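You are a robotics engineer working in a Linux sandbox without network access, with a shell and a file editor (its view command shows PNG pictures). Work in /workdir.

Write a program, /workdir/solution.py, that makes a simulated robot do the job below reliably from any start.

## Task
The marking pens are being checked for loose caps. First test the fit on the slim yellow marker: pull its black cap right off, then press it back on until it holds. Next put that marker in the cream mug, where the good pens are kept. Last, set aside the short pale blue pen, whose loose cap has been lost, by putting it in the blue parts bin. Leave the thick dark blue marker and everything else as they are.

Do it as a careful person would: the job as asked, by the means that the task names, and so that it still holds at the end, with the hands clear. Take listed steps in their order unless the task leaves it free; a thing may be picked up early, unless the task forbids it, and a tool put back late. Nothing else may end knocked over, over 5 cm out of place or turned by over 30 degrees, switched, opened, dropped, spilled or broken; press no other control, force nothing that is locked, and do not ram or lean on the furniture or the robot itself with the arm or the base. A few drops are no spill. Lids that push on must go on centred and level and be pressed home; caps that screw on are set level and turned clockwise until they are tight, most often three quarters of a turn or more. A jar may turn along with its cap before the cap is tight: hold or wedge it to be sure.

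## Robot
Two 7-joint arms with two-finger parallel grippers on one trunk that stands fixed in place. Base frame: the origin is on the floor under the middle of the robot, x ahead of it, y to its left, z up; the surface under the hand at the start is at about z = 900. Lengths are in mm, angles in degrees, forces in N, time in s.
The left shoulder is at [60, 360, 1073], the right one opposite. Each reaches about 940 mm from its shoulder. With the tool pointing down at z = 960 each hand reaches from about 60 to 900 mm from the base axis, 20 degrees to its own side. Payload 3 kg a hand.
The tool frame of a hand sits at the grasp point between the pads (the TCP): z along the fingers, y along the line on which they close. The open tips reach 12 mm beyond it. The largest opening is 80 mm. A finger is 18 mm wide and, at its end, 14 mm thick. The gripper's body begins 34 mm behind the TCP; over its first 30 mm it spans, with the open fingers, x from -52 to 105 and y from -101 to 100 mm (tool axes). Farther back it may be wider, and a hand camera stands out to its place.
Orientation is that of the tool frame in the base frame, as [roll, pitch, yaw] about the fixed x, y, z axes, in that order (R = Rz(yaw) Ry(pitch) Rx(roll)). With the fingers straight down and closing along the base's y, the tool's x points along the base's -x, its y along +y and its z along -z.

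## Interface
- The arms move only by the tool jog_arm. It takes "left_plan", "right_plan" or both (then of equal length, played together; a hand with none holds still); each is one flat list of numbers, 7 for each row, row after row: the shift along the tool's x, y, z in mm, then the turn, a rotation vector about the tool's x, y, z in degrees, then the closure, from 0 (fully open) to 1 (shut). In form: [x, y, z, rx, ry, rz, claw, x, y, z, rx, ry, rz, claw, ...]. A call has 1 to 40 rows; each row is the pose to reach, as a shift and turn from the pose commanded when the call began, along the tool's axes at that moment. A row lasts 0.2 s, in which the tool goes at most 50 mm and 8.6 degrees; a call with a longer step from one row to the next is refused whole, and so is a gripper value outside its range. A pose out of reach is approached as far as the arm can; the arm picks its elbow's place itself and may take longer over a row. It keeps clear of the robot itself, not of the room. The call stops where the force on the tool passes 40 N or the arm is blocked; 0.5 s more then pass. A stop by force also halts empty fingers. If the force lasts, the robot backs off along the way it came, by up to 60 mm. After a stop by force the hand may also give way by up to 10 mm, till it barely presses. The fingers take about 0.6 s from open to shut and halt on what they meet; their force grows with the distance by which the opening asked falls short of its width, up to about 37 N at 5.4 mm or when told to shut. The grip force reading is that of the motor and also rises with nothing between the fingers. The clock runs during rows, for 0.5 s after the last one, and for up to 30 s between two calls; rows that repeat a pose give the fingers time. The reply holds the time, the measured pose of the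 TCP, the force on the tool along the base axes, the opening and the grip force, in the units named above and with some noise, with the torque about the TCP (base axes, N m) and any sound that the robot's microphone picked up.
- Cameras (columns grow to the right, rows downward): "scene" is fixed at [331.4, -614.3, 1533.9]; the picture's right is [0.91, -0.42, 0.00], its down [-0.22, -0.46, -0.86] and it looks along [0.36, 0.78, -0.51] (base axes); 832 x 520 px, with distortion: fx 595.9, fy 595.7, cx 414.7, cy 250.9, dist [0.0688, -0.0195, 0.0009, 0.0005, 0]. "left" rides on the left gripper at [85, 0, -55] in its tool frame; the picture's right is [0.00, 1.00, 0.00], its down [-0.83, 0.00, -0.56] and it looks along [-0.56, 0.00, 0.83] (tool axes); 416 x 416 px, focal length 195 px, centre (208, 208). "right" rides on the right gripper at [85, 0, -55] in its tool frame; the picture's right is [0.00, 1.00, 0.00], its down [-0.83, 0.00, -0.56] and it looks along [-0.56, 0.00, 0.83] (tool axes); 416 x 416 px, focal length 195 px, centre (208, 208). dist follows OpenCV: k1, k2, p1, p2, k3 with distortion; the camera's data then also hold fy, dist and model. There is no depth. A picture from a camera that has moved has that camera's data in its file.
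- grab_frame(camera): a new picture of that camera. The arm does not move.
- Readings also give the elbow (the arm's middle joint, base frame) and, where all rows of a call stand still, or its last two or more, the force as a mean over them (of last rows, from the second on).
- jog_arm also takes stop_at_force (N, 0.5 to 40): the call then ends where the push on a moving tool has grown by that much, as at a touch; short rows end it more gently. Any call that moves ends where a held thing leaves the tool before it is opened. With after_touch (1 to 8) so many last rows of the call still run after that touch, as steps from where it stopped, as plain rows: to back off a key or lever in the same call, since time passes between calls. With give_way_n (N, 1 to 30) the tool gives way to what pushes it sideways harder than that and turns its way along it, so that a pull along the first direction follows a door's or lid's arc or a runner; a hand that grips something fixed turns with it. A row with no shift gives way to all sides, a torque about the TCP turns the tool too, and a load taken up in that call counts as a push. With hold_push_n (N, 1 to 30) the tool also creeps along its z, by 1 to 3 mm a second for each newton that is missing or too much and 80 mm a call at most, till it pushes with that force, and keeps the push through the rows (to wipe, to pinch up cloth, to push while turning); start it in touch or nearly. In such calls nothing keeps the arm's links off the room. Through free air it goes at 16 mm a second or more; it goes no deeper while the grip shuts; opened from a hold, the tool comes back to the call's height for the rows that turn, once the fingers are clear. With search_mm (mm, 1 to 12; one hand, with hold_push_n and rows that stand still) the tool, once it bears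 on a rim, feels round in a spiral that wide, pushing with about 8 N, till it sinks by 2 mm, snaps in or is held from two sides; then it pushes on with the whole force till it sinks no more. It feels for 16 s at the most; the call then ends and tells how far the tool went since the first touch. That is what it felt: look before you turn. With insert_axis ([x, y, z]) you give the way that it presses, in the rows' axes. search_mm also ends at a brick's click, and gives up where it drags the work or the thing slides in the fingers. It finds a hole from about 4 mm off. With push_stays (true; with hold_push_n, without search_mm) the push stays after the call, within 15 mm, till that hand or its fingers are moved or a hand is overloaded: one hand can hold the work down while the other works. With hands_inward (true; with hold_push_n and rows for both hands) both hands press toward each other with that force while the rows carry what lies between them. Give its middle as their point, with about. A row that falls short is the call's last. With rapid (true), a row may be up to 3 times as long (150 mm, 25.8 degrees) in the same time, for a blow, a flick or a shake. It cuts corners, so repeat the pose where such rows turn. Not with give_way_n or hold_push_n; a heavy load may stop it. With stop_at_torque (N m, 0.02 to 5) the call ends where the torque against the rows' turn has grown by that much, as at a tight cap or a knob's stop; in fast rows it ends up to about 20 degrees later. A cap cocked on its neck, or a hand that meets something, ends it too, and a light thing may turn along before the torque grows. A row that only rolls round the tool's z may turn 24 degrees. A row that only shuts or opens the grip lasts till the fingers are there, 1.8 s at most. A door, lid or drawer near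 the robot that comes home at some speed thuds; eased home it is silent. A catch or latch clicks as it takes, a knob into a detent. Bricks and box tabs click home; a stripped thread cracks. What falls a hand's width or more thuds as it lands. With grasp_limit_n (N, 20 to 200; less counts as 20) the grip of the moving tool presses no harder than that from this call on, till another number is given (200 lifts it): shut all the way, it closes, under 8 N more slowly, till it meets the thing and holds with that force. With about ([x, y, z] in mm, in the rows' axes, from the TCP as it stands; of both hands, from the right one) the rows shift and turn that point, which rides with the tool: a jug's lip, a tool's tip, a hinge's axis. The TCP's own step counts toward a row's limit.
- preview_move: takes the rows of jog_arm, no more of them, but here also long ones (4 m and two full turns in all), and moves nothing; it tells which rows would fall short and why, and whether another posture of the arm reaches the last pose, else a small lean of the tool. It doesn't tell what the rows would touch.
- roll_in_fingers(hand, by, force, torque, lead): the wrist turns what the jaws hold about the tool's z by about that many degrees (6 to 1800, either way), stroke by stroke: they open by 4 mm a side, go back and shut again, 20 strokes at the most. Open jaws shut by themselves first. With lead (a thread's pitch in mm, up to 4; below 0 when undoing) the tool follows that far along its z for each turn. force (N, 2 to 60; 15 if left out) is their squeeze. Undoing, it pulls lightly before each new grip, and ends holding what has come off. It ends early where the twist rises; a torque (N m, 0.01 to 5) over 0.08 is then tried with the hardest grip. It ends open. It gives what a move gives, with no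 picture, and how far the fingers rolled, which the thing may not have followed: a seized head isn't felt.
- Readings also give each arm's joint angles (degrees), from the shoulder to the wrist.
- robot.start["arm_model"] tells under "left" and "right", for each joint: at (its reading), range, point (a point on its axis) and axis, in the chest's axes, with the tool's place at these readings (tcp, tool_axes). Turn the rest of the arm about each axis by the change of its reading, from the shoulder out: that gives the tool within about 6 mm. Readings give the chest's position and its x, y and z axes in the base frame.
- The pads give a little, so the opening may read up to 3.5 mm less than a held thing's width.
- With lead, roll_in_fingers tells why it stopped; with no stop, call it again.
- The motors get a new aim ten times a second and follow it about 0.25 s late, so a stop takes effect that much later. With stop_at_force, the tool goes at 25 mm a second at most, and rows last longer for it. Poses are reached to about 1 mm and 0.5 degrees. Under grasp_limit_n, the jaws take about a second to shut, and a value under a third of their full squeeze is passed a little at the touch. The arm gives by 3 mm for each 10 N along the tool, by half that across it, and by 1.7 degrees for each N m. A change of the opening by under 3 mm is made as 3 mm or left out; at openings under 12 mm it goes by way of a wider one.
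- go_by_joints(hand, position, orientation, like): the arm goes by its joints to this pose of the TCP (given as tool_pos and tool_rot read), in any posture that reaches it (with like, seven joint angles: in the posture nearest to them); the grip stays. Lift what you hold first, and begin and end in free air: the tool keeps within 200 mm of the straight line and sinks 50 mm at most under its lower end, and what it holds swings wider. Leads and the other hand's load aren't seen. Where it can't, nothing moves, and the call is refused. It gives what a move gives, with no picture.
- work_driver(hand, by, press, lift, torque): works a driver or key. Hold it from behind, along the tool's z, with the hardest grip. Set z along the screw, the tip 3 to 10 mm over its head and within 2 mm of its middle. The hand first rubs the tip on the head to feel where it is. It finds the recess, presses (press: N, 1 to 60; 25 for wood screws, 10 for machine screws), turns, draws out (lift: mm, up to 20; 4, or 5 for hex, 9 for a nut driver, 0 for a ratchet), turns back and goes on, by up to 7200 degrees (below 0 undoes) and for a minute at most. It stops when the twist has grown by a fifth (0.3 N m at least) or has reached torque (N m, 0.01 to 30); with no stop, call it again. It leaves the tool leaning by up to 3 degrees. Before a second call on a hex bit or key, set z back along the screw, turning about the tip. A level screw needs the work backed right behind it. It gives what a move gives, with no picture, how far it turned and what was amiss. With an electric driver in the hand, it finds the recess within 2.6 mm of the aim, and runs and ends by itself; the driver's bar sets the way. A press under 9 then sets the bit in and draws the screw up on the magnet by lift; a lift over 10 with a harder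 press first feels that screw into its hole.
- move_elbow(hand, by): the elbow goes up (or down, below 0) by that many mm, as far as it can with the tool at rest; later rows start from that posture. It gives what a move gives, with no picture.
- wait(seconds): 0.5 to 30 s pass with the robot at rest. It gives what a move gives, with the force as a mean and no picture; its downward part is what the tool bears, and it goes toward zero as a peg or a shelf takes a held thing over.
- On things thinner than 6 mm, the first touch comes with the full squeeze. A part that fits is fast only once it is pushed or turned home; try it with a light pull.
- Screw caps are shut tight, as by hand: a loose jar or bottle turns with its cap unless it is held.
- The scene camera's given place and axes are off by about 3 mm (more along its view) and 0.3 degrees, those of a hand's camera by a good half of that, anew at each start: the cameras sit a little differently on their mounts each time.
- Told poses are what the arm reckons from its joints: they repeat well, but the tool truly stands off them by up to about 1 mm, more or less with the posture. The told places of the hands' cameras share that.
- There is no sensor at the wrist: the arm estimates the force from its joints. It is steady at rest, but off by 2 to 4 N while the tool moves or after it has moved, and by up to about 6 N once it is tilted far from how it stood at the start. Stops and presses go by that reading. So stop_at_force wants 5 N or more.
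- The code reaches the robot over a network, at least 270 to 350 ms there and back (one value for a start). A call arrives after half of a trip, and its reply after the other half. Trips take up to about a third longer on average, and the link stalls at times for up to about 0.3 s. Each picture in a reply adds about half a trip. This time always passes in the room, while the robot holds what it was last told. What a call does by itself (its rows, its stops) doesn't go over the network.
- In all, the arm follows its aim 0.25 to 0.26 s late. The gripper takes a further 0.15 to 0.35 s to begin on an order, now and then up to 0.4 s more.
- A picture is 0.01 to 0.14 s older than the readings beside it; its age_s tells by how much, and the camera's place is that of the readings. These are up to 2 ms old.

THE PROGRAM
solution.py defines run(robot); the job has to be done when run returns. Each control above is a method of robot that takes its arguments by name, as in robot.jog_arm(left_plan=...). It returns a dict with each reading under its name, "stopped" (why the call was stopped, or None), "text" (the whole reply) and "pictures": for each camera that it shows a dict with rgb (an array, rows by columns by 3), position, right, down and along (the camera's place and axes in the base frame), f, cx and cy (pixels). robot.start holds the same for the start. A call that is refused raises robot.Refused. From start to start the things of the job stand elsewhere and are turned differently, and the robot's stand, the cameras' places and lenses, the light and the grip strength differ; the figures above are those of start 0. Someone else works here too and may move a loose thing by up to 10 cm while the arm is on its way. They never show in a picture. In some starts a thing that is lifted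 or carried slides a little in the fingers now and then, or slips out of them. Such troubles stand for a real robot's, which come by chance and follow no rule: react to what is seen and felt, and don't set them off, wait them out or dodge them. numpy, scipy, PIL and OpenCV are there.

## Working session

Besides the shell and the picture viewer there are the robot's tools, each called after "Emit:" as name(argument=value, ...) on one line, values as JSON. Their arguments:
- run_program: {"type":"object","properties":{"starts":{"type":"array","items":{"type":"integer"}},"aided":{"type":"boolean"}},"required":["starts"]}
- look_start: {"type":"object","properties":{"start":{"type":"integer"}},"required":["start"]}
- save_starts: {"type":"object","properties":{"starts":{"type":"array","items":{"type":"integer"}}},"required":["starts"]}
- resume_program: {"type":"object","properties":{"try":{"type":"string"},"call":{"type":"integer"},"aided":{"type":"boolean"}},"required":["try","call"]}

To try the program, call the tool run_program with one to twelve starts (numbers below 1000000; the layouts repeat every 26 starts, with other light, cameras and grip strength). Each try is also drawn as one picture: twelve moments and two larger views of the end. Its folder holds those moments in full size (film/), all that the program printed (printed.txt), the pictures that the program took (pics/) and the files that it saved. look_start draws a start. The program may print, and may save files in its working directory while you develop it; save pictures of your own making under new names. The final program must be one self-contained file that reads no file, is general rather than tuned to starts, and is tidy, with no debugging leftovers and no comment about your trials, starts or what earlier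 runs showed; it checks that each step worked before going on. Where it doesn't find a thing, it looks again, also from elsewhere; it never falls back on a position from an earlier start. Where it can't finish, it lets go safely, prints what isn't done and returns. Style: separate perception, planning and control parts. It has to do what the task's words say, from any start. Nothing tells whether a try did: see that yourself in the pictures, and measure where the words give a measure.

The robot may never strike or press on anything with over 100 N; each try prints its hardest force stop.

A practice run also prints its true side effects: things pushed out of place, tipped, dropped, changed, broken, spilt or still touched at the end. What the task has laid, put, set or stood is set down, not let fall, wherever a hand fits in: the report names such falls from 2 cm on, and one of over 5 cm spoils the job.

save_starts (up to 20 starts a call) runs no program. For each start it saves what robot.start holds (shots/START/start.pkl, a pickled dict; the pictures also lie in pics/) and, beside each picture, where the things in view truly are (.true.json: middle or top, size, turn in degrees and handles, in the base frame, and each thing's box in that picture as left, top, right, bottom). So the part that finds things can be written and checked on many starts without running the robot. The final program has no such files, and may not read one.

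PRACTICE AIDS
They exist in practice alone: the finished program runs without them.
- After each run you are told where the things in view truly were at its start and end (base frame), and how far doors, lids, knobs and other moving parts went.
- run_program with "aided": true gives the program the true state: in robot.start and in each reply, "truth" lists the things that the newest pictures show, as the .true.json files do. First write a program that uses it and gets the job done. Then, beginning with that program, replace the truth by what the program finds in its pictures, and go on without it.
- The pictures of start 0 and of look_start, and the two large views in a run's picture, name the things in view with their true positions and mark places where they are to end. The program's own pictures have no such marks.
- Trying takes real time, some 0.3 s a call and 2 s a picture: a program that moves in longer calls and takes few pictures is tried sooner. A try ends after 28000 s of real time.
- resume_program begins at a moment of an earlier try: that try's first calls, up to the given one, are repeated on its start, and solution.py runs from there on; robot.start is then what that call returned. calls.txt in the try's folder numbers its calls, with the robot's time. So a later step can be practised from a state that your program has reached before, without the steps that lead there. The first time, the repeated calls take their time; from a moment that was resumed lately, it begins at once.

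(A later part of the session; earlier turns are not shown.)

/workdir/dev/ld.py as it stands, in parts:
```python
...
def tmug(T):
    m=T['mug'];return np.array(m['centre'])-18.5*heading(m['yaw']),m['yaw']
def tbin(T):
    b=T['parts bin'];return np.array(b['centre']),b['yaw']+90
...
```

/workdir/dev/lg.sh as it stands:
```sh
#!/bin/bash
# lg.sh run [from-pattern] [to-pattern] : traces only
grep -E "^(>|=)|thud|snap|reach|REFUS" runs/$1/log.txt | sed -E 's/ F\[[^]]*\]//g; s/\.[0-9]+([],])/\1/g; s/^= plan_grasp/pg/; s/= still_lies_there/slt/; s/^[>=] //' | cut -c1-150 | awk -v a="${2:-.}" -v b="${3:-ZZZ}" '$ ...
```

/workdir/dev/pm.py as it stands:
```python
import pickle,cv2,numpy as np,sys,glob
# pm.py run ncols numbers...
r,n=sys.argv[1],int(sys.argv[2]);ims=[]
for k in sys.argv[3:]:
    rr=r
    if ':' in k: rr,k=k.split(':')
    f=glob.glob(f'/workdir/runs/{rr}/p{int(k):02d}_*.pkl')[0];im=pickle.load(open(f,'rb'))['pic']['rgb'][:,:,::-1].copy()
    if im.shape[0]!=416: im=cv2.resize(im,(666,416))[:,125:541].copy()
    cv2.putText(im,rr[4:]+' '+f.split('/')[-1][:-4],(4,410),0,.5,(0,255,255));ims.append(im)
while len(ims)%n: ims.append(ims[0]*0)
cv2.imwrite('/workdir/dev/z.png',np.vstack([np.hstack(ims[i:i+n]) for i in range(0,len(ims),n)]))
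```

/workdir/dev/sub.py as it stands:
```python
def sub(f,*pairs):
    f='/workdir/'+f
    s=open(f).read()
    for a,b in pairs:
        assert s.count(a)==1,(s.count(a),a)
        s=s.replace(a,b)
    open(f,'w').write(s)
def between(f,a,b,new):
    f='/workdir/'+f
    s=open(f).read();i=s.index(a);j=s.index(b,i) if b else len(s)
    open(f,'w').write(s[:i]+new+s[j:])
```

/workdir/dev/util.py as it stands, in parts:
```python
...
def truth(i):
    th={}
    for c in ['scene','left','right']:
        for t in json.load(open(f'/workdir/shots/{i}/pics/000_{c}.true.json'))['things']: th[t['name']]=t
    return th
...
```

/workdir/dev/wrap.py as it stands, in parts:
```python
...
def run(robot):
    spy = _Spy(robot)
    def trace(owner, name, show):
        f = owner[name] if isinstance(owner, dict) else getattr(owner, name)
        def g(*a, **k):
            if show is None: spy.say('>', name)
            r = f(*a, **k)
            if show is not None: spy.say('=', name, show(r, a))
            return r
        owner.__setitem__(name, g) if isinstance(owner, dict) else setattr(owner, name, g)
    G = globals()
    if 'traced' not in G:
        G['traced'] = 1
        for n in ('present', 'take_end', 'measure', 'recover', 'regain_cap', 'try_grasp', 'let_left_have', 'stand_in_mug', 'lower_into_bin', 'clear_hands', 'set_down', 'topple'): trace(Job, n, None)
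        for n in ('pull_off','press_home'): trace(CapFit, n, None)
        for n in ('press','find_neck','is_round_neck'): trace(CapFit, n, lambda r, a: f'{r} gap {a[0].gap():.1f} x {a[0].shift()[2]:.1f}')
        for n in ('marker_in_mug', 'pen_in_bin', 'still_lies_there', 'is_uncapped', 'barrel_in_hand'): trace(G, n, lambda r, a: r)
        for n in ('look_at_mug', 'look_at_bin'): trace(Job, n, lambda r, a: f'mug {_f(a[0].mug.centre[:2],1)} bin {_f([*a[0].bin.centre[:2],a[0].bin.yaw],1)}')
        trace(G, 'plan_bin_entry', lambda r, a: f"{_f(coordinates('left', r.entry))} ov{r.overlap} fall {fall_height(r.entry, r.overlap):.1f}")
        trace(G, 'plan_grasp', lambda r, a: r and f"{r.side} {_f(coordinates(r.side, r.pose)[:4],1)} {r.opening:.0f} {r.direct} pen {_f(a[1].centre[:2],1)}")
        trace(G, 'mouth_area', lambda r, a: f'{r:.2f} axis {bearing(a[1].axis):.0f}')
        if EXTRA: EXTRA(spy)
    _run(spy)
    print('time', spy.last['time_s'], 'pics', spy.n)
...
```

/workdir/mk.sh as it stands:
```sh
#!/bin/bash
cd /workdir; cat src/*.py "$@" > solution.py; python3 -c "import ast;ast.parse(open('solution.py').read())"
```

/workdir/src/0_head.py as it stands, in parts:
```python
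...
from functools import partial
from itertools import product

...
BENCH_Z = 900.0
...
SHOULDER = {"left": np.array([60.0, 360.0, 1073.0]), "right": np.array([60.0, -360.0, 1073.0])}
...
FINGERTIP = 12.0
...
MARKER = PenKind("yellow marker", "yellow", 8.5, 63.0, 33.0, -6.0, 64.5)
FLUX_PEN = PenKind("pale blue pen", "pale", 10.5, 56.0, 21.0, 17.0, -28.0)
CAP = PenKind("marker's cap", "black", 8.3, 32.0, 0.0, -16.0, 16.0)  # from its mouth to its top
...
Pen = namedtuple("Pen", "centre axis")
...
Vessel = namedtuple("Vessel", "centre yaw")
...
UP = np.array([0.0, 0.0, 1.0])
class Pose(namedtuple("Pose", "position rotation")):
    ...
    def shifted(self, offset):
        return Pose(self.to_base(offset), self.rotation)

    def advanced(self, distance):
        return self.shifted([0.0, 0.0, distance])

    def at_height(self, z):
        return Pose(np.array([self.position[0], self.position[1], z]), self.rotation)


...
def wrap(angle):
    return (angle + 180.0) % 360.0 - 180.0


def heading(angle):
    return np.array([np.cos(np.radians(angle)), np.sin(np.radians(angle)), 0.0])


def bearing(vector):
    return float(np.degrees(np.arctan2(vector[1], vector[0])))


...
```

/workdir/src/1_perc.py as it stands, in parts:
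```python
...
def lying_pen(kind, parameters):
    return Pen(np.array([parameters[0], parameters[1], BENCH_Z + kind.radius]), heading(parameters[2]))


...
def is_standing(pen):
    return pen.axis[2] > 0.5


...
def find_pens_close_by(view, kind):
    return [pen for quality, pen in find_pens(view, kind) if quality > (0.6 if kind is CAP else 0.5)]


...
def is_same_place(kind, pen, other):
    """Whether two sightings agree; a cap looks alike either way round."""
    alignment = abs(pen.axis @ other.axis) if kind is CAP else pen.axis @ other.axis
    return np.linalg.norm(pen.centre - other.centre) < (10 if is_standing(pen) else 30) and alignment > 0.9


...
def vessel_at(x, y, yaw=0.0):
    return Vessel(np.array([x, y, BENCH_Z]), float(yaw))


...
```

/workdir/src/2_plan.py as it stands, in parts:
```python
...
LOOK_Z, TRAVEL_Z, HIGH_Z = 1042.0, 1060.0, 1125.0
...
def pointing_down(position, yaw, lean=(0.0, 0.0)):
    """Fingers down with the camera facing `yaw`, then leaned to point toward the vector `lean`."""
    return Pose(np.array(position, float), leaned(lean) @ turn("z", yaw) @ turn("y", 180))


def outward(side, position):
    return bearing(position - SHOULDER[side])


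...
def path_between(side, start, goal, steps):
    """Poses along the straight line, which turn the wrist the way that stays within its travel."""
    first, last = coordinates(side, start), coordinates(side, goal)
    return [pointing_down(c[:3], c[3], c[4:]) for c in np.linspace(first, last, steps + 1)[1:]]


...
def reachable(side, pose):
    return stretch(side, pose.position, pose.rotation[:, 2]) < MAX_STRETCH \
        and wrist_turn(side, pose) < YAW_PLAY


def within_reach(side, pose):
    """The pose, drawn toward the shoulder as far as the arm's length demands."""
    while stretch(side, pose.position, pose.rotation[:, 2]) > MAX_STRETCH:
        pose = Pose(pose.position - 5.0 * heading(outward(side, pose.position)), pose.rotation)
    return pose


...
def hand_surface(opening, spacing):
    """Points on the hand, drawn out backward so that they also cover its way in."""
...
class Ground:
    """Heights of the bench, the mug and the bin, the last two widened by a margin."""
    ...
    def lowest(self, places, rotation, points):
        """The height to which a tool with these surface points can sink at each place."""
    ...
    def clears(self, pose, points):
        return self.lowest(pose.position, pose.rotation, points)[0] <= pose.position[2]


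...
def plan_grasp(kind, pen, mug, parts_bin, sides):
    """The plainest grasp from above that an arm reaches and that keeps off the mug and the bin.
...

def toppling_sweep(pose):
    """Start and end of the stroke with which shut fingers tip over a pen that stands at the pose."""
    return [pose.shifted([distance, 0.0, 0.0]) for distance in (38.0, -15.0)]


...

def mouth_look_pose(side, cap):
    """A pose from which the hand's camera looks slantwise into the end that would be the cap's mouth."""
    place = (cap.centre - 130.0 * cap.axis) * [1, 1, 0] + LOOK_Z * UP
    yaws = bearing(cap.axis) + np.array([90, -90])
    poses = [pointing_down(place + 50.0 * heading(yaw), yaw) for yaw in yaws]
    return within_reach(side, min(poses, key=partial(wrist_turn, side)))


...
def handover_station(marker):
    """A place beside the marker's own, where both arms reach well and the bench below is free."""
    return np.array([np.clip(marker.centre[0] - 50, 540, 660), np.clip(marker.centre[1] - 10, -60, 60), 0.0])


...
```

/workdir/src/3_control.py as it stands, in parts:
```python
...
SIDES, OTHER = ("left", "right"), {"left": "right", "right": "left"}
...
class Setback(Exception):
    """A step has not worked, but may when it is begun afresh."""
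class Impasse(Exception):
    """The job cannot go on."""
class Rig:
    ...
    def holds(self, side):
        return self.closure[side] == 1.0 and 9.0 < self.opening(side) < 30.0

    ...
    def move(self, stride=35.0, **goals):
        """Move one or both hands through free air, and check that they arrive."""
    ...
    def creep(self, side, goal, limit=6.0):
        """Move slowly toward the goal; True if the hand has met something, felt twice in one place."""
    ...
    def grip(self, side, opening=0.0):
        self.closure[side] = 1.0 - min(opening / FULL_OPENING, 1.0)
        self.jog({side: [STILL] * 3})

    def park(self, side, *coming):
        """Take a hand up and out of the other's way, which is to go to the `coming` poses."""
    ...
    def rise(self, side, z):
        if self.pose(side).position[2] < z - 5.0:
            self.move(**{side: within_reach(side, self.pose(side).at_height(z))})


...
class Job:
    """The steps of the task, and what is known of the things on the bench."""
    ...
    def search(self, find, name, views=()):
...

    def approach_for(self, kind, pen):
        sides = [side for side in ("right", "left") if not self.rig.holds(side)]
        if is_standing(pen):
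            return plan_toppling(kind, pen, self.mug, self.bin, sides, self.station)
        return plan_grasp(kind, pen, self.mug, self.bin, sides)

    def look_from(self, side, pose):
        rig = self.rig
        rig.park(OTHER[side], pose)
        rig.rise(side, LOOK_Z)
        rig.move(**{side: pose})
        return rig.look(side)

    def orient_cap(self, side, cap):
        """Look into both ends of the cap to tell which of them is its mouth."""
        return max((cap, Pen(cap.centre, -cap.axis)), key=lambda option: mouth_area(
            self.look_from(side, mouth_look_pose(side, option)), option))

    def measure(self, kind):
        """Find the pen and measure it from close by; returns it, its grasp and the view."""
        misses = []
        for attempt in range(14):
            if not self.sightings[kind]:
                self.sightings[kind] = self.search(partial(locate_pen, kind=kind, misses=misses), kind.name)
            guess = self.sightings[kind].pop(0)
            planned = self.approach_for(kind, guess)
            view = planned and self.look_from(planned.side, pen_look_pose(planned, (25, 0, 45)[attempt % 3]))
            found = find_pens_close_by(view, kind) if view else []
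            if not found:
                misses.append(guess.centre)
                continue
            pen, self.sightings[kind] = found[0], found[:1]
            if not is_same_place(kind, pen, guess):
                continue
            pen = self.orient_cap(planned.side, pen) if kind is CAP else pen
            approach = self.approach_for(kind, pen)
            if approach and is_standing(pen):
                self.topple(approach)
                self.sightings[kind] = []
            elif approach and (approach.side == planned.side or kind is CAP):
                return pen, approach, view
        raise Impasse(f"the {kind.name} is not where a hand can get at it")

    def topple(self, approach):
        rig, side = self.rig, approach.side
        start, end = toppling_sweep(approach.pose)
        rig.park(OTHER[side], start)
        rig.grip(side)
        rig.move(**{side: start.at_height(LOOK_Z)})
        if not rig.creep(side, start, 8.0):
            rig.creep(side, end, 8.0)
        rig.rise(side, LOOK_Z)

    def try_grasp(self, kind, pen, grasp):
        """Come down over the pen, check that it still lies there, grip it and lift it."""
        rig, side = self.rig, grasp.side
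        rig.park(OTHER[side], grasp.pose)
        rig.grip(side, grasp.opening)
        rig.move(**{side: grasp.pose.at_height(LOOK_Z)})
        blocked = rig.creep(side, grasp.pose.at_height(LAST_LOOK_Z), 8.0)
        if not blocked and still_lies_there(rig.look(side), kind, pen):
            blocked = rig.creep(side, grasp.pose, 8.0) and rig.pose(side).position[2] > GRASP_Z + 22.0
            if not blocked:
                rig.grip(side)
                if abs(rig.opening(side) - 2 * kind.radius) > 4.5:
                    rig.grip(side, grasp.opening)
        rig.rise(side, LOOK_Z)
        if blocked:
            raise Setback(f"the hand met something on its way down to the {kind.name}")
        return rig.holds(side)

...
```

View /workdir/runs/024_start23/film.png

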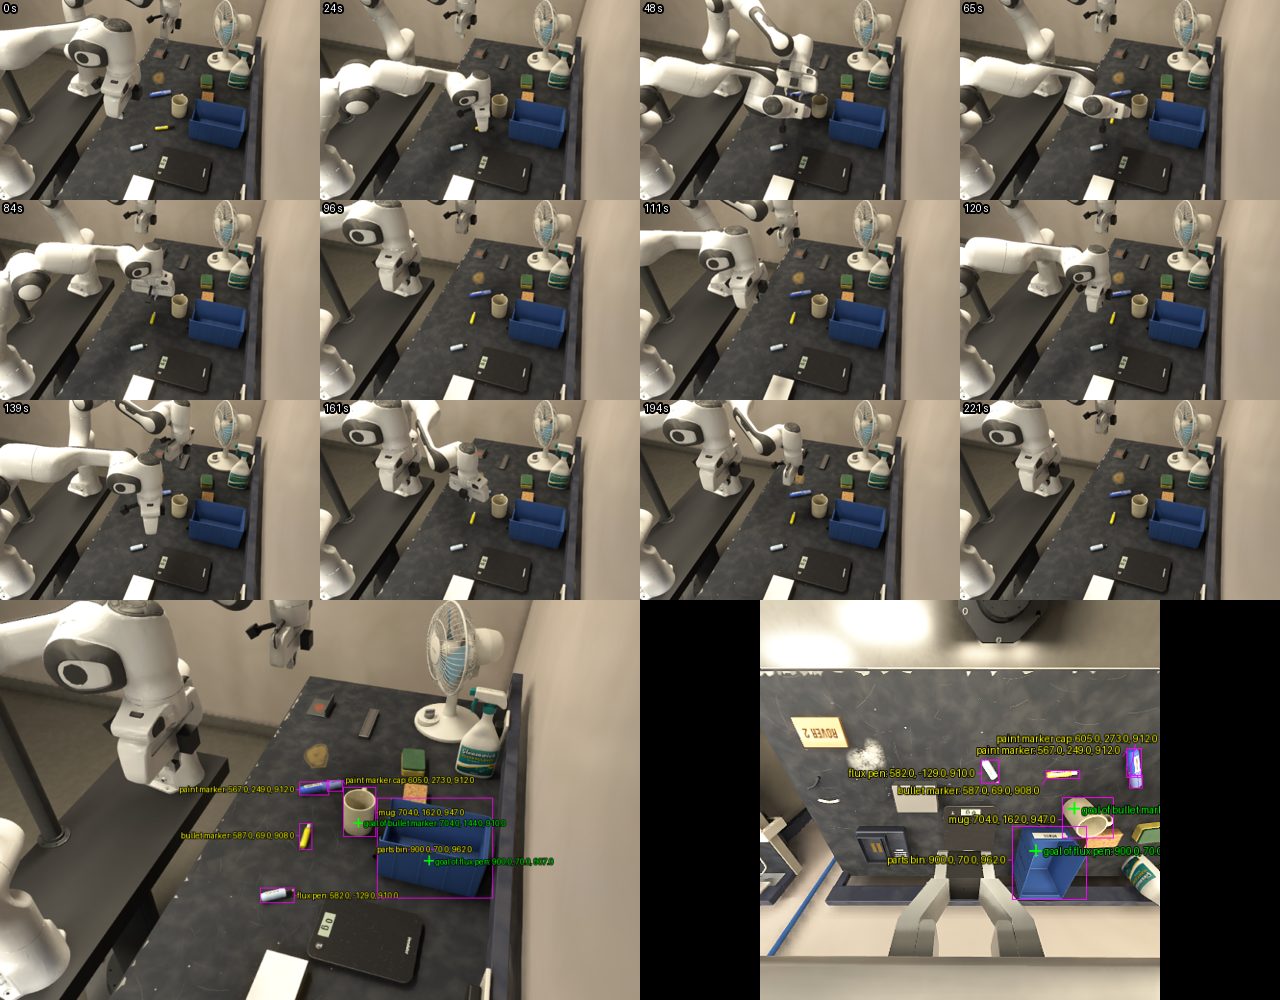

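```bash
cd /workdir && python3 dev/pm.py 024_start1 3 16 25 27 024_start20:25 024_start20:27 024_start20:38 024_start16:27 024_start16:29 024_start16:37
```

```text
(no output)
```

View /workdir/dev/z.png

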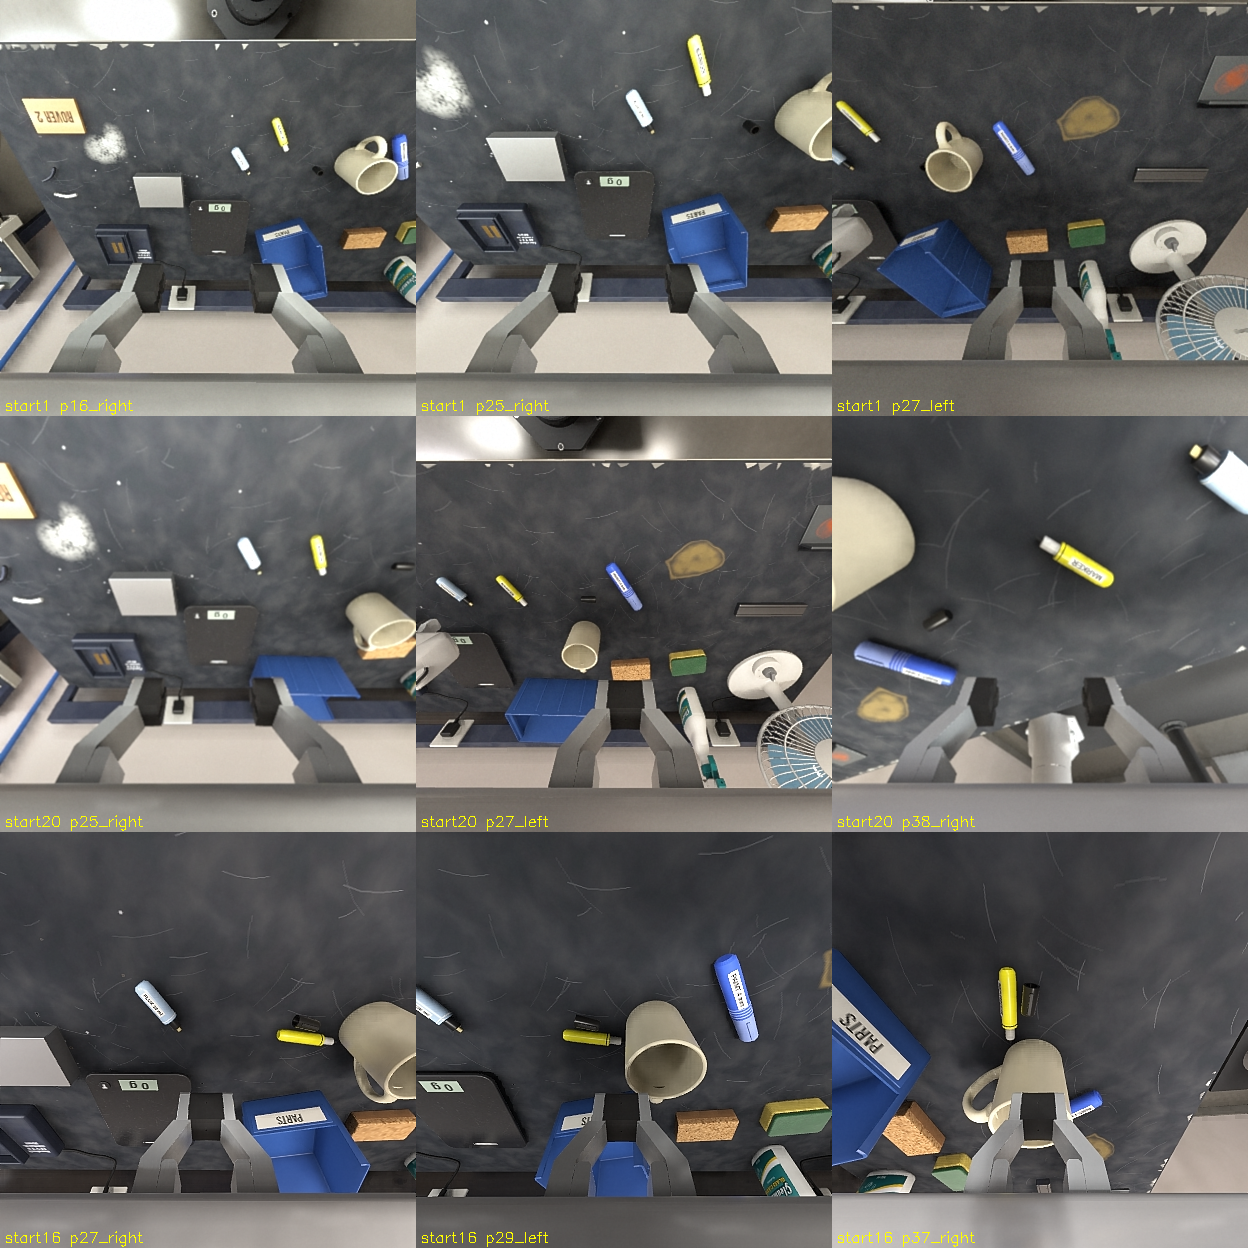

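```bash
cd /workdir && python3 - <<'E'
import sys,re; sys.path.insert(0,'dev')
from sub import sub, between
between('src/2_plan.py','def toppling_sweep','def mouth_look_pose','''def plan_nudges(kind, pen, mug, parts_bin, sides, free_spot):
    """Strokes of the shut hand that tip over a standing pen or push out one that is hemmed in.

    Yields the side, start and end of each, those that lead toward the free spot first."""
    ground, surface = Ground(mug, parts_bin, 8.0), hand_surface(0.0, 8.0)
    middle = pen.centre if is_standing(pen) else pen.centre + kind.head / 2 * pen.axis
    for course in sorted(range(0, 360, 20), key=lambda angle: heading(angle) @ (middle - free_spot)):
        extent = abs(pen.axis @ heading(course)) * (kind.barrel + kind.head) / 2 + kind.radius
        stroke = [middle + distance * heading(course) for distance in (-extent - 28.0, 22.0 - extent)]
        yaws = sorted(range(0, 360, 20), key=lambda yaw: abs(wrap(yaw - course)))
        for tilt, yaw, side in product((0.0, 35.0), yaws, sides):
            height = BENCH_Z + (0.83 * kind.barrel if is_standing(pen) else 3.0 + 0.17 * tilt)
            start, end = (pointing_down([x, y, height], yaw, -tilt * heading(yaw)[:2]).advanced(-FINGERTIP)
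                          for x, y, _ in stroke)
            if all(reachable(side, pose) and reachable(side, pose.at_height(TRAVEL_Z))
                   and ground.clears(pose, surface) for pose in (start, *path_between(side, start, end, 3))):
                yield side, start, end
                break


def plan_look(pen, grasp, sides, ahead):
    """The hand that is to measure a pen and its pose, over the grasp if there is one."""
    side = grasp.side if grasp else min(sides, key=lambda side: np.linalg.norm(pen.centre - SHOULDER[side]))
    pose = grasp.pose if grasp else pointing_down(pen.centre, outward(side, pen.centre))
    return side, within_reach(side, pose.shifted([-ahead, 0.0, 0.0]).at_height(LOOK_Z + 3))


''')
between('src/3_control.py','    def approach_for','    def look_from','''    def free_sides(self):
        return [side for side in ("right", "left") if not self.rig.holds(side)]

    def grasp_for(self, kind, pen):
        return None if is_standing(pen) else plan_grasp(kind, pen, self.mug, self.bin, self.free_sides())

''')
between('src/3_control.py','    def measure','    def try_grasp','''    def measure(self, kind):
        """Find the pen and measure it from close by; returns it, its grasp and the view."""
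        misses = []
        for ahead in (25.0, 0.0, 45.0) * 6:
            if not self.sightings[kind]:
                self.sightings[kind] = self.search(partial(locate_pen, kind=kind, misses=misses), kind.name)
            guess = self.sightings[kind].pop(0)
            side, pose = plan_look(guess, self.grasp_for(kind, guess), self.free_sides(), ahead)
            view = self.look_from(side, pose)
            found = find_pens_close_by(view, kind)
            if not found:
                misses.append(guess.centre)
                continue
            pen, self.sightings[kind] = found[0], found[:1]
            if not is_same_place(kind, pen, guess):
                continue
            if kind is CAP and self.grasp_for(kind, pen):
                pen = self.orient_cap(side, pen)
            grasp = self.grasp_for(kind, pen)
            if grasp is None:
                self.nudge(kind, pen)
                self.sightings[kind] = []
            elif grasp.side == side or kind is CAP:
                return pen, grasp, view
        raise Impasse(f"the {kind.name} is not where a hand can get at it")

    def nudge(self, kind, pen):
        rig = self.rig
        strokes = plan_nudges(kind, pen, self.mug, self.bin, self.free_sides(), self.station)
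        for side, start, end in islice(strokes, 4):
            rig.park(OTHER[side], start)
            rig.grip(side)
            rig.move(**{side: start.at_height(TRAVEL_Z)})
            blocked = rig.creep(side, start, 8.0)
            if not blocked:
                rig.creep(side, end, 8.0)
            rig.rise(side, TRAVEL_Z)
            if not blocked:
                return

''')
sub('src/0_head.py',('from itertools import product','from itertools import islice, product'))
sub('dev/wrap.py',("'topple'","'nudge'"))
E
cat > dev/x9.py <<'E'
def EXTRA(spy):
    # drop each pen once right beside the mug or the bin
    rng = np.random.default_rng(int(abs(spy.start['left_tool_pos'][0]) * 10))
    pick = Job.pick_up; done = []
    def hooked(self, kind):
        r = pick(self, kind)
        if kind not in done and kind is not CAP:
            done.append(kind); rig = self.rig
            a = bearing(self.station - self.mug.centre) + rng.uniform(-50, 50)
            p = self.mug.centre + 58 * heading(a)
            poses = [pointing_down([p[0], p[1], 975], a + s) for s in (90, -90)]
            pose = min(poses, key=partial(wrist_turn, 'right'))
            rig.park('left', pose); rig.move(right=pose.at_height(1060)); rig.creep('right', pose, 8.0)
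            rig.grip('right', 30); rig.rise('right', 1060); rig.grip('right')
            raise Setback('dropped on purpose')
        return r
    Job.pick_up = hooked
E
cat > dev/t30.py <<'E'
exec(open('/workdir/dev/ld.py').read())
rng=np.random.default_rng(0);n=0;g=0;k=0;t0=time.time()
for i in range(26):
    T=truth(i);c,y=tmug(T);mug=Vessel(c*[1,1,0]+[0,0,900],y);c,y=tbin(T);b=vessel_at(*c[:2],y)
    st=handover_station(Pen(np.array(T['bullet marker']['centre']),UP));G=Ground(mug,b,9);row=[0,0,0]
    for j in range(12):
        kind=[MARKER,FLUX_PEN,CAP][j%3]
        while 1:
            p=(mug.centre+rng.uniform(45,110)*heading(rng.uniform(0,360))) if j%2 else b.centre+rng.uniform(80,200)*heading(rng.uniform(120,240))
            pen=lying_pen(kind,[p[0],p[1],rng.uniform(0,360)])
            pts=pen.centre+np.outer(np.linspace(-kind.barrel/2,kind.barrel/2+kind.head,9),pen.axis)
            if G.lowest(pts,np.eye(3),np.zeros((1,3))).max()<901: break
        if plan_grasp(kind,pen,mug,b,['right','left']): row[0]+=1
        elif next(plan_nudges(kind,pen,mug,b,['right','left'],st),None): row[1]+=1
        else: row[2]+=1
    print(i,row,end='; ',flush=True)
print(time.time()-t0)
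E
python3 dev/t30.py
```

```text
0 [7, 3, 2]; 1 [11, 1, 0]; 2 [7, 1, 4]; 3 [7, 2, 3]; 4 [6, 3, 3]; 5 [6, 4, 2]; 6 [7, 3, 2]; 7 [8, 2, 2]; 8 [9, 0, 3]; 9 [7, 4, 1]; 10 [8, 3, 1]; 11 [10, 1, 1]; 12 [9, 3, 0]; 13 [7, 3, 2]; 14 [9, 3, 0]; 15 [11, 1, 0]; 16 [5, 4, 3]; 17 [8, 4, 0]; 18 [6, 1, 5]; 19 [8, 3, 1]; 20 [7, 4, 1]; 21 [7, 2, 3]; 22 [9, 3, 0]; 23 [5, 4, 3]; 24 [9, 3, 0]; 25 [5, 4, 3]; 419.38742876052856
```

```bash
cd /workdir && ./mk.sh dev/wrap.py dev/x9.py && echo ok
```

```text
ok
```

Emit:
run_program(starts=[1,3,10,16,20,23], aided=true)

```text
start 1: the program ran to its end; ended at 156 s after 98 calls; force stops 0; side effects: none; picture: runs/025_start1/film.png
truly, at the start (base frame, mm): bullet marker middle [610.0, 18.0, 908.0], turned -90.0 degrees; mug middle [517.0, 141.0, 947.0], turned -175.0 degrees; flux pen middle [532.0, -129.0, 910.0], turned -67.0 degrees; parts bin middle [839.0, 43.0, 962.0], turned -68.0 degrees; kitchen scale tare button middle [664.0, -235.0, 919.0], slid to -0.0 (shut 0.0, open 2.0); aluminium block middle [610.0, -340.0, 915.0], turned -90.0 degrees; kitchen scale middle [750.0, -180.0, 909.0], turned -90.0 degrees; paint marker middle [517.0, 249.0, 912.0], turned -91.0 degrees; bullet marker cap middle [642.0, 33.0, 908.0], turned -134.0 degrees; paint marker cap middle [555.0, 273.0, 912.0], turned -136.0 degrees
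truly, at the end (base frame, mm): bullet marker middle [592.0, 118.0, 908.0], turned -73.0 degrees; mug middle [517.0, 141.0, 947.0], turned -175.0 degrees; flux pen middle [532.0, -129.0, 910.0], turned -67.0 degrees; parts bin middle [839.0, 43.0, 962.0], turned -68.0 degrees; paint marker middle [517.0, 249.0, 912.0], turned -91.0 degrees; paint marker cap middle [555.0, 273.0, 912.0], turned -136.0 degrees; bullet marker cap middle [617.0, 143.0, 908.0], turned -114.0 degrees
truly, parts that move: kitchen scale tare button slides from 0 (shut) to 2 (open) mm: -0 at the start, -0 to -0 on the way, -0 at the end; spray bottle trigger turns from 0 (shut) to 20 (open) degrees: -0 at the start, -0 to -0 on the way, -0 at the end
Setback: dropped on purpose.
Stopping, because the yellow marker is nowhere to be seen.
Not done: test the marker's cap and put the marker in the mug; put the pale blue pen in the bin.
time 156.0 pics 52

start 3: the program ran to its end; ended at 489 s after 220 calls; force stops 0; side effects: glue stick was dropped, not set down; flux pen was let fall 9 cm into its place; picture: runs/025_start3/film.png
truly, at the start (base frame, mm): bullet marker middle [610.0, -32.0, 908.0], turned -90.0 degrees; mug middle [677.0, 200.0, 947.0], turned 98.0 degrees; flux pen middle [532.0, -179.0, 910.0], turned -67.0 degrees; parts bin middle [850.0, 20.0, 962.0], turned -90.0 degrees; paint marker middle [517.0, 199.0, 912.0], turned -91.0 degrees; paint marker cap middle [555.0, 223.0, 912.0], turned -136.0 degrees; kitchen scale tare button middle [664.0, -285.0, 919.0], slid to -0.0 (shut 0.0, open 2.0)
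truly, at the end (base frame, mm): mug middle [677.0, 200.0, 947.0], turned 98.0 degrees; flux pen middle [697.0, 136.0, 912.0], turned -76.0 degrees; parts bin middle [850.0, 20.0, 962.0], turned -90.0 degrees; bullet marker cap middle [680.0, 176.0, 986.0], turned -165.0 degrees; paint marker cap middle [558.0, 211.0, 912.0], turned 122.0 degrees; paint marker middle [520.0, 187.0, 912.0], turned 122.0 degrees; spray bottle trigger middle [883.0, 410.0, 1125.0], turned to -0.0 degrees (shut 0.0, open 20.0); guide rail middle [580.0, 550.0, 907.0], turned -90.0 degrees; sponge middle [750.0, 380.0, 916.0]; desk fan vanes middle [787.0, 614.0, 1165.0], turned to 0.0 degrees (shut 0.0, open 180.0)
truly, parts that move: kitchen scale tare button slides from 0 (shut) to 2 (open) mm: -0 at the start, -0 to -0 on the way, -0 at the end; spray bottle trigger turns from 0 (shut) to 20 (open) degrees: -0 at the start, -0 to -0 on the way, -0 at the end; desk fan vanes turns from 0 (shut) to 180 (open) degrees: 0 at the start, 0 to 0 on the way, 0 at the end; desk fan speed dial turns from 0 (shut) to 120 (open) degrees: 0 at the start, 0 to 0 on the way, 0 at the end
Setback: dropped on purpose.
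Setback: dropped on purpose.
Stopping, because the pale blue pen is nowhere to be seen.
Not done: put the pale blue pen in the bin.
time 488.9 pics 77

start 10: the program ran to its end; ended at 379 s after 189 calls; force stops 0; side effects: glue stick was dropped, not set down; flux pen was let fall 8 cm into its place; picture: runs/025_start10/film.png
truly, at the start (base frame, mm): bullet marker middle [660.0, 68.0, 908.0], turned -90.0 degrees; mug middle [560.0, 174.0, 947.0], turned -19.0 degrees; flux pen middle [582.0, -79.0, 910.0], turned -67.0 degrees; parts bin middle [900.0, 120.0, 962.0], turned -90.0 degrees; paint marker middle [567.0, 299.0, 912.0], turned -91.0 degrees; paint marker cap middle [605.0, 323.0, 912.0], turned -136.0 degrees; kitchen scale tare button middle [714.0, -185.0, 919.0], slid to -0.0 (shut 0.0, open 2.0); aluminium block middle [660.0, -290.0, 915.0], turned -90.0 degrees; bullet marker cap middle [692.0, 83.0, 908.0], turned -134.0 degrees
truly, at the end (base frame, mm): bullet marker middle [544.0, 184.0, 951.0], turned 135.0 degrees; mug middle [560.0, 174.0, 947.0], turned -19.0 degrees; flux pen middle [566.0, 131.0, 910.0], turned -91.0 degrees; parts bin middle [900.0, 120.0, 962.0], turned -90.0 degrees; bullet marker cap middle [544.0, 184.0, 986.0], turned 135.0 degrees; paint marker middle [567.0, 299.0, 912.0], turned -91.0 degrees; paint marker cap middle [605.0, 323.0, 912.0], turned -136.0 degrees
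truly, parts that move: kitchen scale tare button slides from 0 (shut) to 2 (open) mm: -0 at the start, -0 to -0 on the way, -0 at the end; spray bottle trigger turns from 0 (shut) to 20 (open) degrees: -0 at the start, -0 to -0 on the way, -0 at the end
Setback: dropped on purpose.
Setback: dropped on purpose.
Stopping, because the pale blue pen is nowhere to be seen.
Not done: put the pale blue pen in the bin.
time 378.5 pics 62

start 16: the program ran to its end; ended at 228 s after 105 calls; force stops 0; side effects: none; picture: runs/025_start16/film.png
truly, at the start (base frame, mm): bullet marker middle [660.0, 68.0, 908.0], turned -90.0 degrees; mug middle [628.0, 203.0, 947.0], turned -1.0 degrees; flux pen middle [582.0, -79.0, 910.0], turned -67.0 degrees; parts bin middle [869.0, 143.0, 962.0], turned -75.0 degrees; paint marker middle [567.0, 299.0, 912.0], turned -91.0 degrees; paint marker cap middle [605.0, 323.0, 912.0], turned -136.0 degrees; kitchen scale tare button middle [714.0, -185.0, 919.0], slid to -0.0 (shut 0.0, open 2.0); aluminium block middle [660.0, -290.0, 915.0], turned -90.0 degrees; bullet marker cap middle [692.0, 83.0, 908.0], turned -134.0 degrees; kitchen scale middle [800.0, -130.0, 909.0], turned -90.0 degrees
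truly, at the end (base frame, mm): bullet marker middle [592.0, 160.0, 908.0], turned -113.0 degrees; mug middle [629.0, 204.0, 947.0], turned 0.0 degrees; flux pen middle [582.0, -79.0, 910.0], turned -67.0 degrees; parts bin middle [869.0, 143.0, 962.0], turned -75.0 degrees; paint marker middle [567.0, 299.0, 912.0], turned -91.0 degrees; paint marker cap middle [605.0, 323.0, 912.0], turned -136.0 degrees; bullet marker cap middle [559.0, 174.0, 908.0], turned -113.0 degrees
truly, parts that move: kitchen scale tare button slides from 0 (shut) to 2 (open) mm: -0 at the start, -0 to -0 on the way, -0 at the end; spray bottle trigger turns from 0 (shut) to 20 (open) degrees: -0 at the start, -0 to -0 on the way, -0 at the end
Setback: dropped on purpose.
Stopping, because the yellow marker is nowhere to be seen.
Not done: test the marker's cap and put the marker in the mug; put the pale blue pen in the bin.
time 227.6 pics 43

start 20: the program ran to its end; ended at 316 s after 142 calls; force stops 0; side effects: flux pen was let fall 3 cm into its place; picture: runs/025_start20/film.png
truly, at the start (base frame, mm): bullet marker middle [660.0, 68.0, 908.0], turned -90.0 degrees; mug middle [720.0, 200.0, 947.0], turned -1.0 degrees; flux pen middle [582.0, -79.0, 910.0], turned -67.0 degrees; parts bin middle [956.0, 99.0, 962.0], turned 177.0 degrees; paint marker middle [567.0, 299.0, 912.0], turned -91.0 degrees; paint marker cap middle [605.0, 323.0, 912.0], turned -136.0 degrees; aluminium block middle [660.0, -290.0, 915.0], turned -90.0 degrees; bullet marker cap middle [692.0, 83.0, 908.0], turned -134.0 degrees; kitchen scale tare button middle [714.0, -185.0, 919.0], slid to -0.0 (shut 0.0, open 2.0)
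truly, at the end (base frame, mm): bullet marker middle [701.0, 201.0, 951.0], turned 133.0 degrees; mug middle [720.0, 200.0, 947.0], turned -1.0 degrees; flux pen middle [945.0, 186.0, 914.0], turned -108.0 degrees; parts bin middle [956.0, 99.0, 962.0], turned 177.0 degrees; paint marker middle [567.0, 299.0, 912.0], turned -91.0 degrees; bullet marker cap middle [701.0, 201.0, 986.0], turned 133.0 degrees; paint marker cap middle [605.0, 323.0, 912.0], turned -136.0 degrees
truly, parts that move: kitchen scale tare button slides from 0 (shut) to 2 (open) mm: -0 at the start, -0 to -0 on the way, -0 at the end; spray bottle trigger turns from 0 (shut) to 20 (open) degrees: -0 at the start, -0 to -0 on the way, -0 at the end
Setback: a move was refused (row 1 steps farther than a row can; nothing moved).
Setback: the right hand did not reach its place.
The job is done.
time 315.8 pics 35

start 23: the program ran to its end; ended at 1241 s after 529 calls; force stops 0; side effects: marker lemon/cap was dropped, not set down; picture: runs/025_start23/film.png
truly, at the start (base frame, mm): bullet marker middle [660.0, 18.0, 908.0], turned -90.0 degrees; mug middle [704.0, 162.0, 947.0], turned 90.0 degrees; flux pen middle [582.0, -129.0, 910.0], turned -67.0 degrees; parts bin middle [900.0, 70.0, 962.0], turned -90.0 degrees; paint marker cap middle [605.0, 273.0, 912.0], turned -136.0 degrees; paint marker middle [567.0, 249.0, 912.0], turned -91.0 degrees; kitchen scale tare button middle [714.0, -235.0, 919.0], slid to -0.0 (shut 0.0, open 2.0); aluminium block middle [660.0, -340.0, 915.0], turned -90.0 degrees; spray bottle trigger middle [933.0, 460.0, 1125.0], turned to -0.0 degrees (shut 0.0, open 20.0); sanding block middle [830.0, 270.0, 915.0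], turned -85.0 degrees; sponge middle [800.0, 430.0, 916.0]; bullet marker cap middle [692.0, 33.0, 908.0], turned -134.0 degrees; kitchen scale middle [800.0, -180.0, 909.0], turned -90.0 degrees
truly, at the end (base frame, mm): bullet marker middle [702.0, 146.0, 951.0], turned -164.0 degrees; mug middle [704.0, 162.0, 947.0], turned 90.0 degrees; flux pen middle [866.0, 67.0, 914.0], turned -91.0 degrees; parts bin middle [900.0, 70.0, 962.0], turned -90.0 degrees; paint marker middle [567.0, 249.0, 912.0], turned -91.0 degrees; paint marker cap middle [605.0, 273.0, 912.0], turned -136.0 degrees; bullet marker cap middle [702.0, 146.0, 986.0], turned -29.0 degrees
truly, parts that move: kitchen scale tare button slides from 0 (shut) to 2 (open) mm: -0 at the start, -0 to -0 on the way, -0 at the end; spray bottle trigger turns from 0 (shut) to 20 (open) degrees: -0 at the start, -0 to -0 on the way, -0 at the end
Setback: the right hand did not reach its place.
Setback: the yellow marker has slipped out of the left hand.
Setback: a move was stopped (stopped in row 6 (left hand): the held thing left the tool; the commanded pose is now the measured one).
Setback: a move was stopped (stopped in row 3 (left hand): the held thing left the tool; the commanded pose is now the measured one).
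Setback: a move was stopped (stopped in row 3 (left hand): the held thing left the tool; the commanded pose is now the measured one).
Setback: dropped on purpose.
The job is done.
time 1241.0 pics 127
```

```bash
cd /workdir && dev/lg.sh 025_start23 | cut -c1-5000; echo; grep -n -B4 -A3 -m1 REFUSED runs/025_start20/log.txt | cut -c1-250; for r in 1 3 10 16; do echo; dev/lg.sh 025_start$r | cut -c1-1800; done
```

```text
look_at_mug mug [704,144] bin [902,63,-0]|present|measure|pg right [644,5,913,25] 35 True pen [650,7]|pg right [642,10,913,24] 35 True pen [647,13]|try_grasp|slt True|13 t31 l[479,300,1260] w79.9 R[704,80,1059] w18.0  right hand out of reach, approached as far as the arm can: row 3 (row 3: the arm is stretched; shor|recover|clear_hands|set_down|present|measure|pg right [572,-19,913,31] 35 True pen [577,-15]|pg right [568,-14,913,30] 35 True pen [573,-11]|try_grasp|slt True|take_end|pull_off|52 t107 L[601,79,1120] w0.0 r[600,-5,1042] w18.4 STOP heard: pop, thud|recover|clear_hands|set_down|regain_cap|measure|pg right [551,-18,913,30] 35 True pen [556,-15]|pg right [549,-15,913,28] 35 True pen [554,-12]|is_uncapped True|present|measure|pg None|pg None|pg None|nudge|pg None|pg None|pg None|nudge|pg None|pg None|pg None|nudge|pg left [615,88,913,-105] 80 False pen [633,84]|pg left [626,88,913,-103] 59 False pen [632,87]|mouth_area 145.40 axis 106|mouth_area 90.72 axis -74|pg left [626,88,913,-103] 59 False pen [632,87]|try_grasp|slt True|set_down|measure|pg right [524,-61,913,120] 35 True pen [516,-47]|pg left [502,-42,913,-85] 35 False pen [504,-58]|mouth_area 129.56 axis -85|mouth_area 102.18 axis 95|pg left [502,-42,913,-85] 35 False pen [504,-58]|try_grasp|slt True|measure|pg left [502,-42,913,-85] 35 False pen [504,-58]|pg right [532,-80,913,89] 35 True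 pen [532,-64]|mouth_area 140.88 axis 89|mouth_area 79.22 axis -91|pg right [532,-80,913,89] 35 True pen [532,-64]|try_grasp|slt True|take_end|let_left_have|present|measure|pg right [549,-15,913,28] 35 True pen [554,-12]|pg right [549,-22,913,14] 35 True pen [555,-21]|try_grasp|slt True|press_home|216 t507 L[602,45,1083] w15.8 r[602,-6,1039] w18.0 STOP the left tool went since the first touch: [1, -1, -3] heard: snap|find_neck None gap 3.0 x 0.0|press True gap 3.7 x -0.1|take_end|let_left_have|stand_in_mug|237 t545 L[652,89,1125] w0.0 r[440,-210,1319] w41.0 STOP heard: thud|recover|clear_hands|look_at_mug mug [703,144] bin [903,62,-0]|marker_in_mug False|present|measure|pg left [630,54,913,56] 35 False pen [627,48]|pg left [628,56,913,56] 35 False pen [625,51]|try_grasp|slt True|set_down|measure|pg right [570,-17,913,120] 35 True pen [567,-12]|pg right [570,-18,913,119] 35 True pen [567,-13]|try_grasp|slt True|take_end|let_left_have|288 t651 L[600,40,1124] w0.0 R[600,-110,1149] w41.0 STOP heard: thud|recover|clear_hands|look_at_mug mug [704,144] bin [903,63,-0]|marker_in_mug False|present|measure|pg right [640,21,913,-57] 35 True pen [643,16]|pg right [635,21,913,-57] 47 True pen [644,19]|try_grasp|slt True|take_end|let_left_have|323 t716 L[600,36,1125] w0.0 R[600,-110,1149] w41.0 STOP heard: thud|recover|clear_hands|look_at_mug mug [704,144] bin [903,62,0]|marker_in_mug False|present|measure|pg right [568,44,913,190] 35 True pen [562,43]|pg right [568,43,913,189] 35 True pen [562,42]|try_grasp|slt True|take_end|let_left_have|stand_in_mug|look_at_mug mug [703,145] bin [903,62,0]|look_at_mug mug [703,145] bin [903,62,0]|marker_in_mug True|look_at_bin mug [703,145] bin [901,69,-0]|plan_bin_entry [849,94,965,-86,18,3] ov25.0 fall 27.3|present|measure|pg right [587,-122,913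,214] 39 True pen [573,-132]|pg right [587,-129,913,213] 39 True pen [573,-138]|try_grasp|slt True|386 t849 l[480,299,1260] w27.0 R[647,133,1007] w30.2  heard: thud|recover|clear_hands|present|measure|pg None|pg None|nudge|pg None|pg None|nudge|pg None|pg right [613,95,913,71] 75 True pen [638,112]|pg left [614,115,913,56] 80 False pen [636,113]|pg None|nudge|pg left [620,100,913,69] 75 False pen [641,104]|pg None|nudge|pg left [619,93,913,63] 80 False pen [644,92]|pg left [631,87,913,-101] 57 False pen [642,95]|try_grasp|slt True|set_down|measure|pg right [579,-60,913,120] 39 True pen [571,-45]|pg right [565,-31,913,-45] 39 True pen [577,-43]|pg right [568,-28,913,-45] 39 True pen [580,-40]|try_grasp|slt True|take_end|let_left_have|lower_into_bin|look_at_bin mug [702,141] bin [901,69,-0]|look_at_bin mug [702,141] bin [900,70,-0]|pen_in_bin True|clear_hands

18-10 t25 l[479.8,300.1,1259.8] F[2,-0,-1] w80.2 R[642.6,58.4,912.9] F[-3,-1,-1] w35.0  
19-11 t27 l[479.8,300.1,1259.9] F[2,-0,-1] w80.2 R[642.5,58.4,912.7] F[-3,0,-1] w17.9  
20-12 t28 l[480,300.1,1259.8] F[2,-0,-1] w80.2 R[641.7,58.6,1041.8] F[1,1,-1] w17.9  
21-13 t33 l[479.7,300.2,1259.9] F[2,-1,-0] w80.2 R[679.5,118.2,1055.4] F[-0,-1,-0] w17.9  right hand out of reach, approached as far as the arm can: row 19 (row 19: the arm is stretched; short by 7.0 mm and 6.0 degrees)
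22:REFUSED jog_arm row 1 steps farther than a row can; nothing moved
23-> recover
24-> clear_hands
25-15 t35 l[479.8,299.9,1259.9] F[2,-1,0] w80.2 R[655.9,99.7,1115.3] F[-2,0,-2] w17.9  

look_at_mug mug [535,144] bin [839,39,22]|present|measure|pg right [595,0,913,23] 59 True pen [596,13]|pg right [596,-0,913,24] 59 True pen [596,12]|try_grasp|slt True|16 t39 l[479,300,1260] w80.1 R[577,103,1007] w30.0  heard: thud|recover|clear_hands|present|measure|pg None|pg None|pg None|clear_hands

look_at_mug mug [680,183] bin [852,17,0]|present|measure|pg right [594,-36,913,18] 35 True pen [600,-34]|pg right [593,-40,913,24] 35 True pen [598,-37]|try_grasp|slt True|17 t44 l[420,488,1260] w80.0 R[632,150,1007] w30.1  heard: thud|recover|clear_hands|present|measure|pg None|pg None|nudge|pg None|pg None|nudge|pg left [637,97,913,-76] 80 False pen [645,118]|pg left [634,101,913,-77] 80 False pen [647,116]|try_grasp|slt True|set_down|measure|pg right [569,-37,913,120] 35 True pen [566,-32]|pg right [551,-39,913,89] 35 True pen [551,-33]|pg right [550,-39,913,89] 35 True pen [550,-33]|try_grasp|slt True|take_end|pull_off|press_home|find_neck None gap 0.4 x 2.4|109 t284 L[552,-7,1072] w16.2 r[552,-51,1036] w18.1  heard: snap|press True gap -0.5 x 2.7|let_left_have|stand_in_mug|look_at_mug mug [677,178] bin [852,17,0]|look_at_mug mug [678,177] bin [852,17,0]|marker_in_mug True|look_at_bin mug [678,177] bin [851,18,1]|plan_bin_entry [871,42,964,-95,27,5] ov25.0 fall 26.8|present|measure|pg right [532,-177,913,214] 39 True pen [518,-187]|pg right [539,-175,913,213] 39 True pen [525,-184]|try_grasp|slt True|145 t369 l[479,300,1260] w27.0 R[681,119,1007] w30.6  heard: thud|recover|clear_hands|present|measure|pg None|pg None|clear_hands

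look_at_mug mug [543,182] bin [902,115,0]|present|measure|pg right [651,39,913,24] 80 True pen [647,63]|pg right [652,39,913,24] 80 True pen [648,63]|try_grasp|slt True|17 t41 l[419,490,1260] w80.1 R[596,159,1007] w29.7  heard: thud|recover|clear_hands|present|measure|pg left [606,253,913,-85] 35 False pen [607,247]|pg left [605,255,913,-85] 35 False pen [605,253]|pg left [605,254,913,-85] 35 False pen [605,252]|try_grasp|slt True|set_down|measure|pg right [631,-73,913,120] 35 True pen [628,-68]|pg right [625,-61,913,-59] 35 True pen [628,-66]|pg right [624,-63,913,-59] 35 True pen [627,-69]|try_grasp|slt True|take_end|pull_off|press_home|find_neck None gap 1.4 x -0.1|77 t163 L[598,88,1073] w16.1 r[599,45,1036] w17.8  heard: snap|press True gap -0.1 x -0.2|let_left_have|stand_in_mug|look_at_mug mug [543,182] bin [903,115,0]|look_at_mug mug [543,182] bin [903,115,0]|marker_in_mug True|look_at_bin mug [543,182] bin [900,120,0]|plan_bin_entry [848,144,965,-96,18,5] ov25.0 fall 27.2|present|measure|pg right [586,-75,913,214] 39 True pen [572,-85]|pg right [569,-79,913,215] 39 True pen [556,-88]|try_grasp|slt True|recover|clear_hands|present|measure|pg None|pg None|nudge|pg None|pg None|clear_hands

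look_at_mug mug [610,203] bin [869,140,12]|present|measure|pg right [645,53,913,24] 47 True pen [648,61]|pg right [647,49,913,24] 59 True pen [648,62]|try_grasp|slt True|recover|clear_hands|present|measure|pg None|pg None|pg None|nudge|pg None|pg None|pg None|pg None|pg None|nudge|pg None|clear_hands
```

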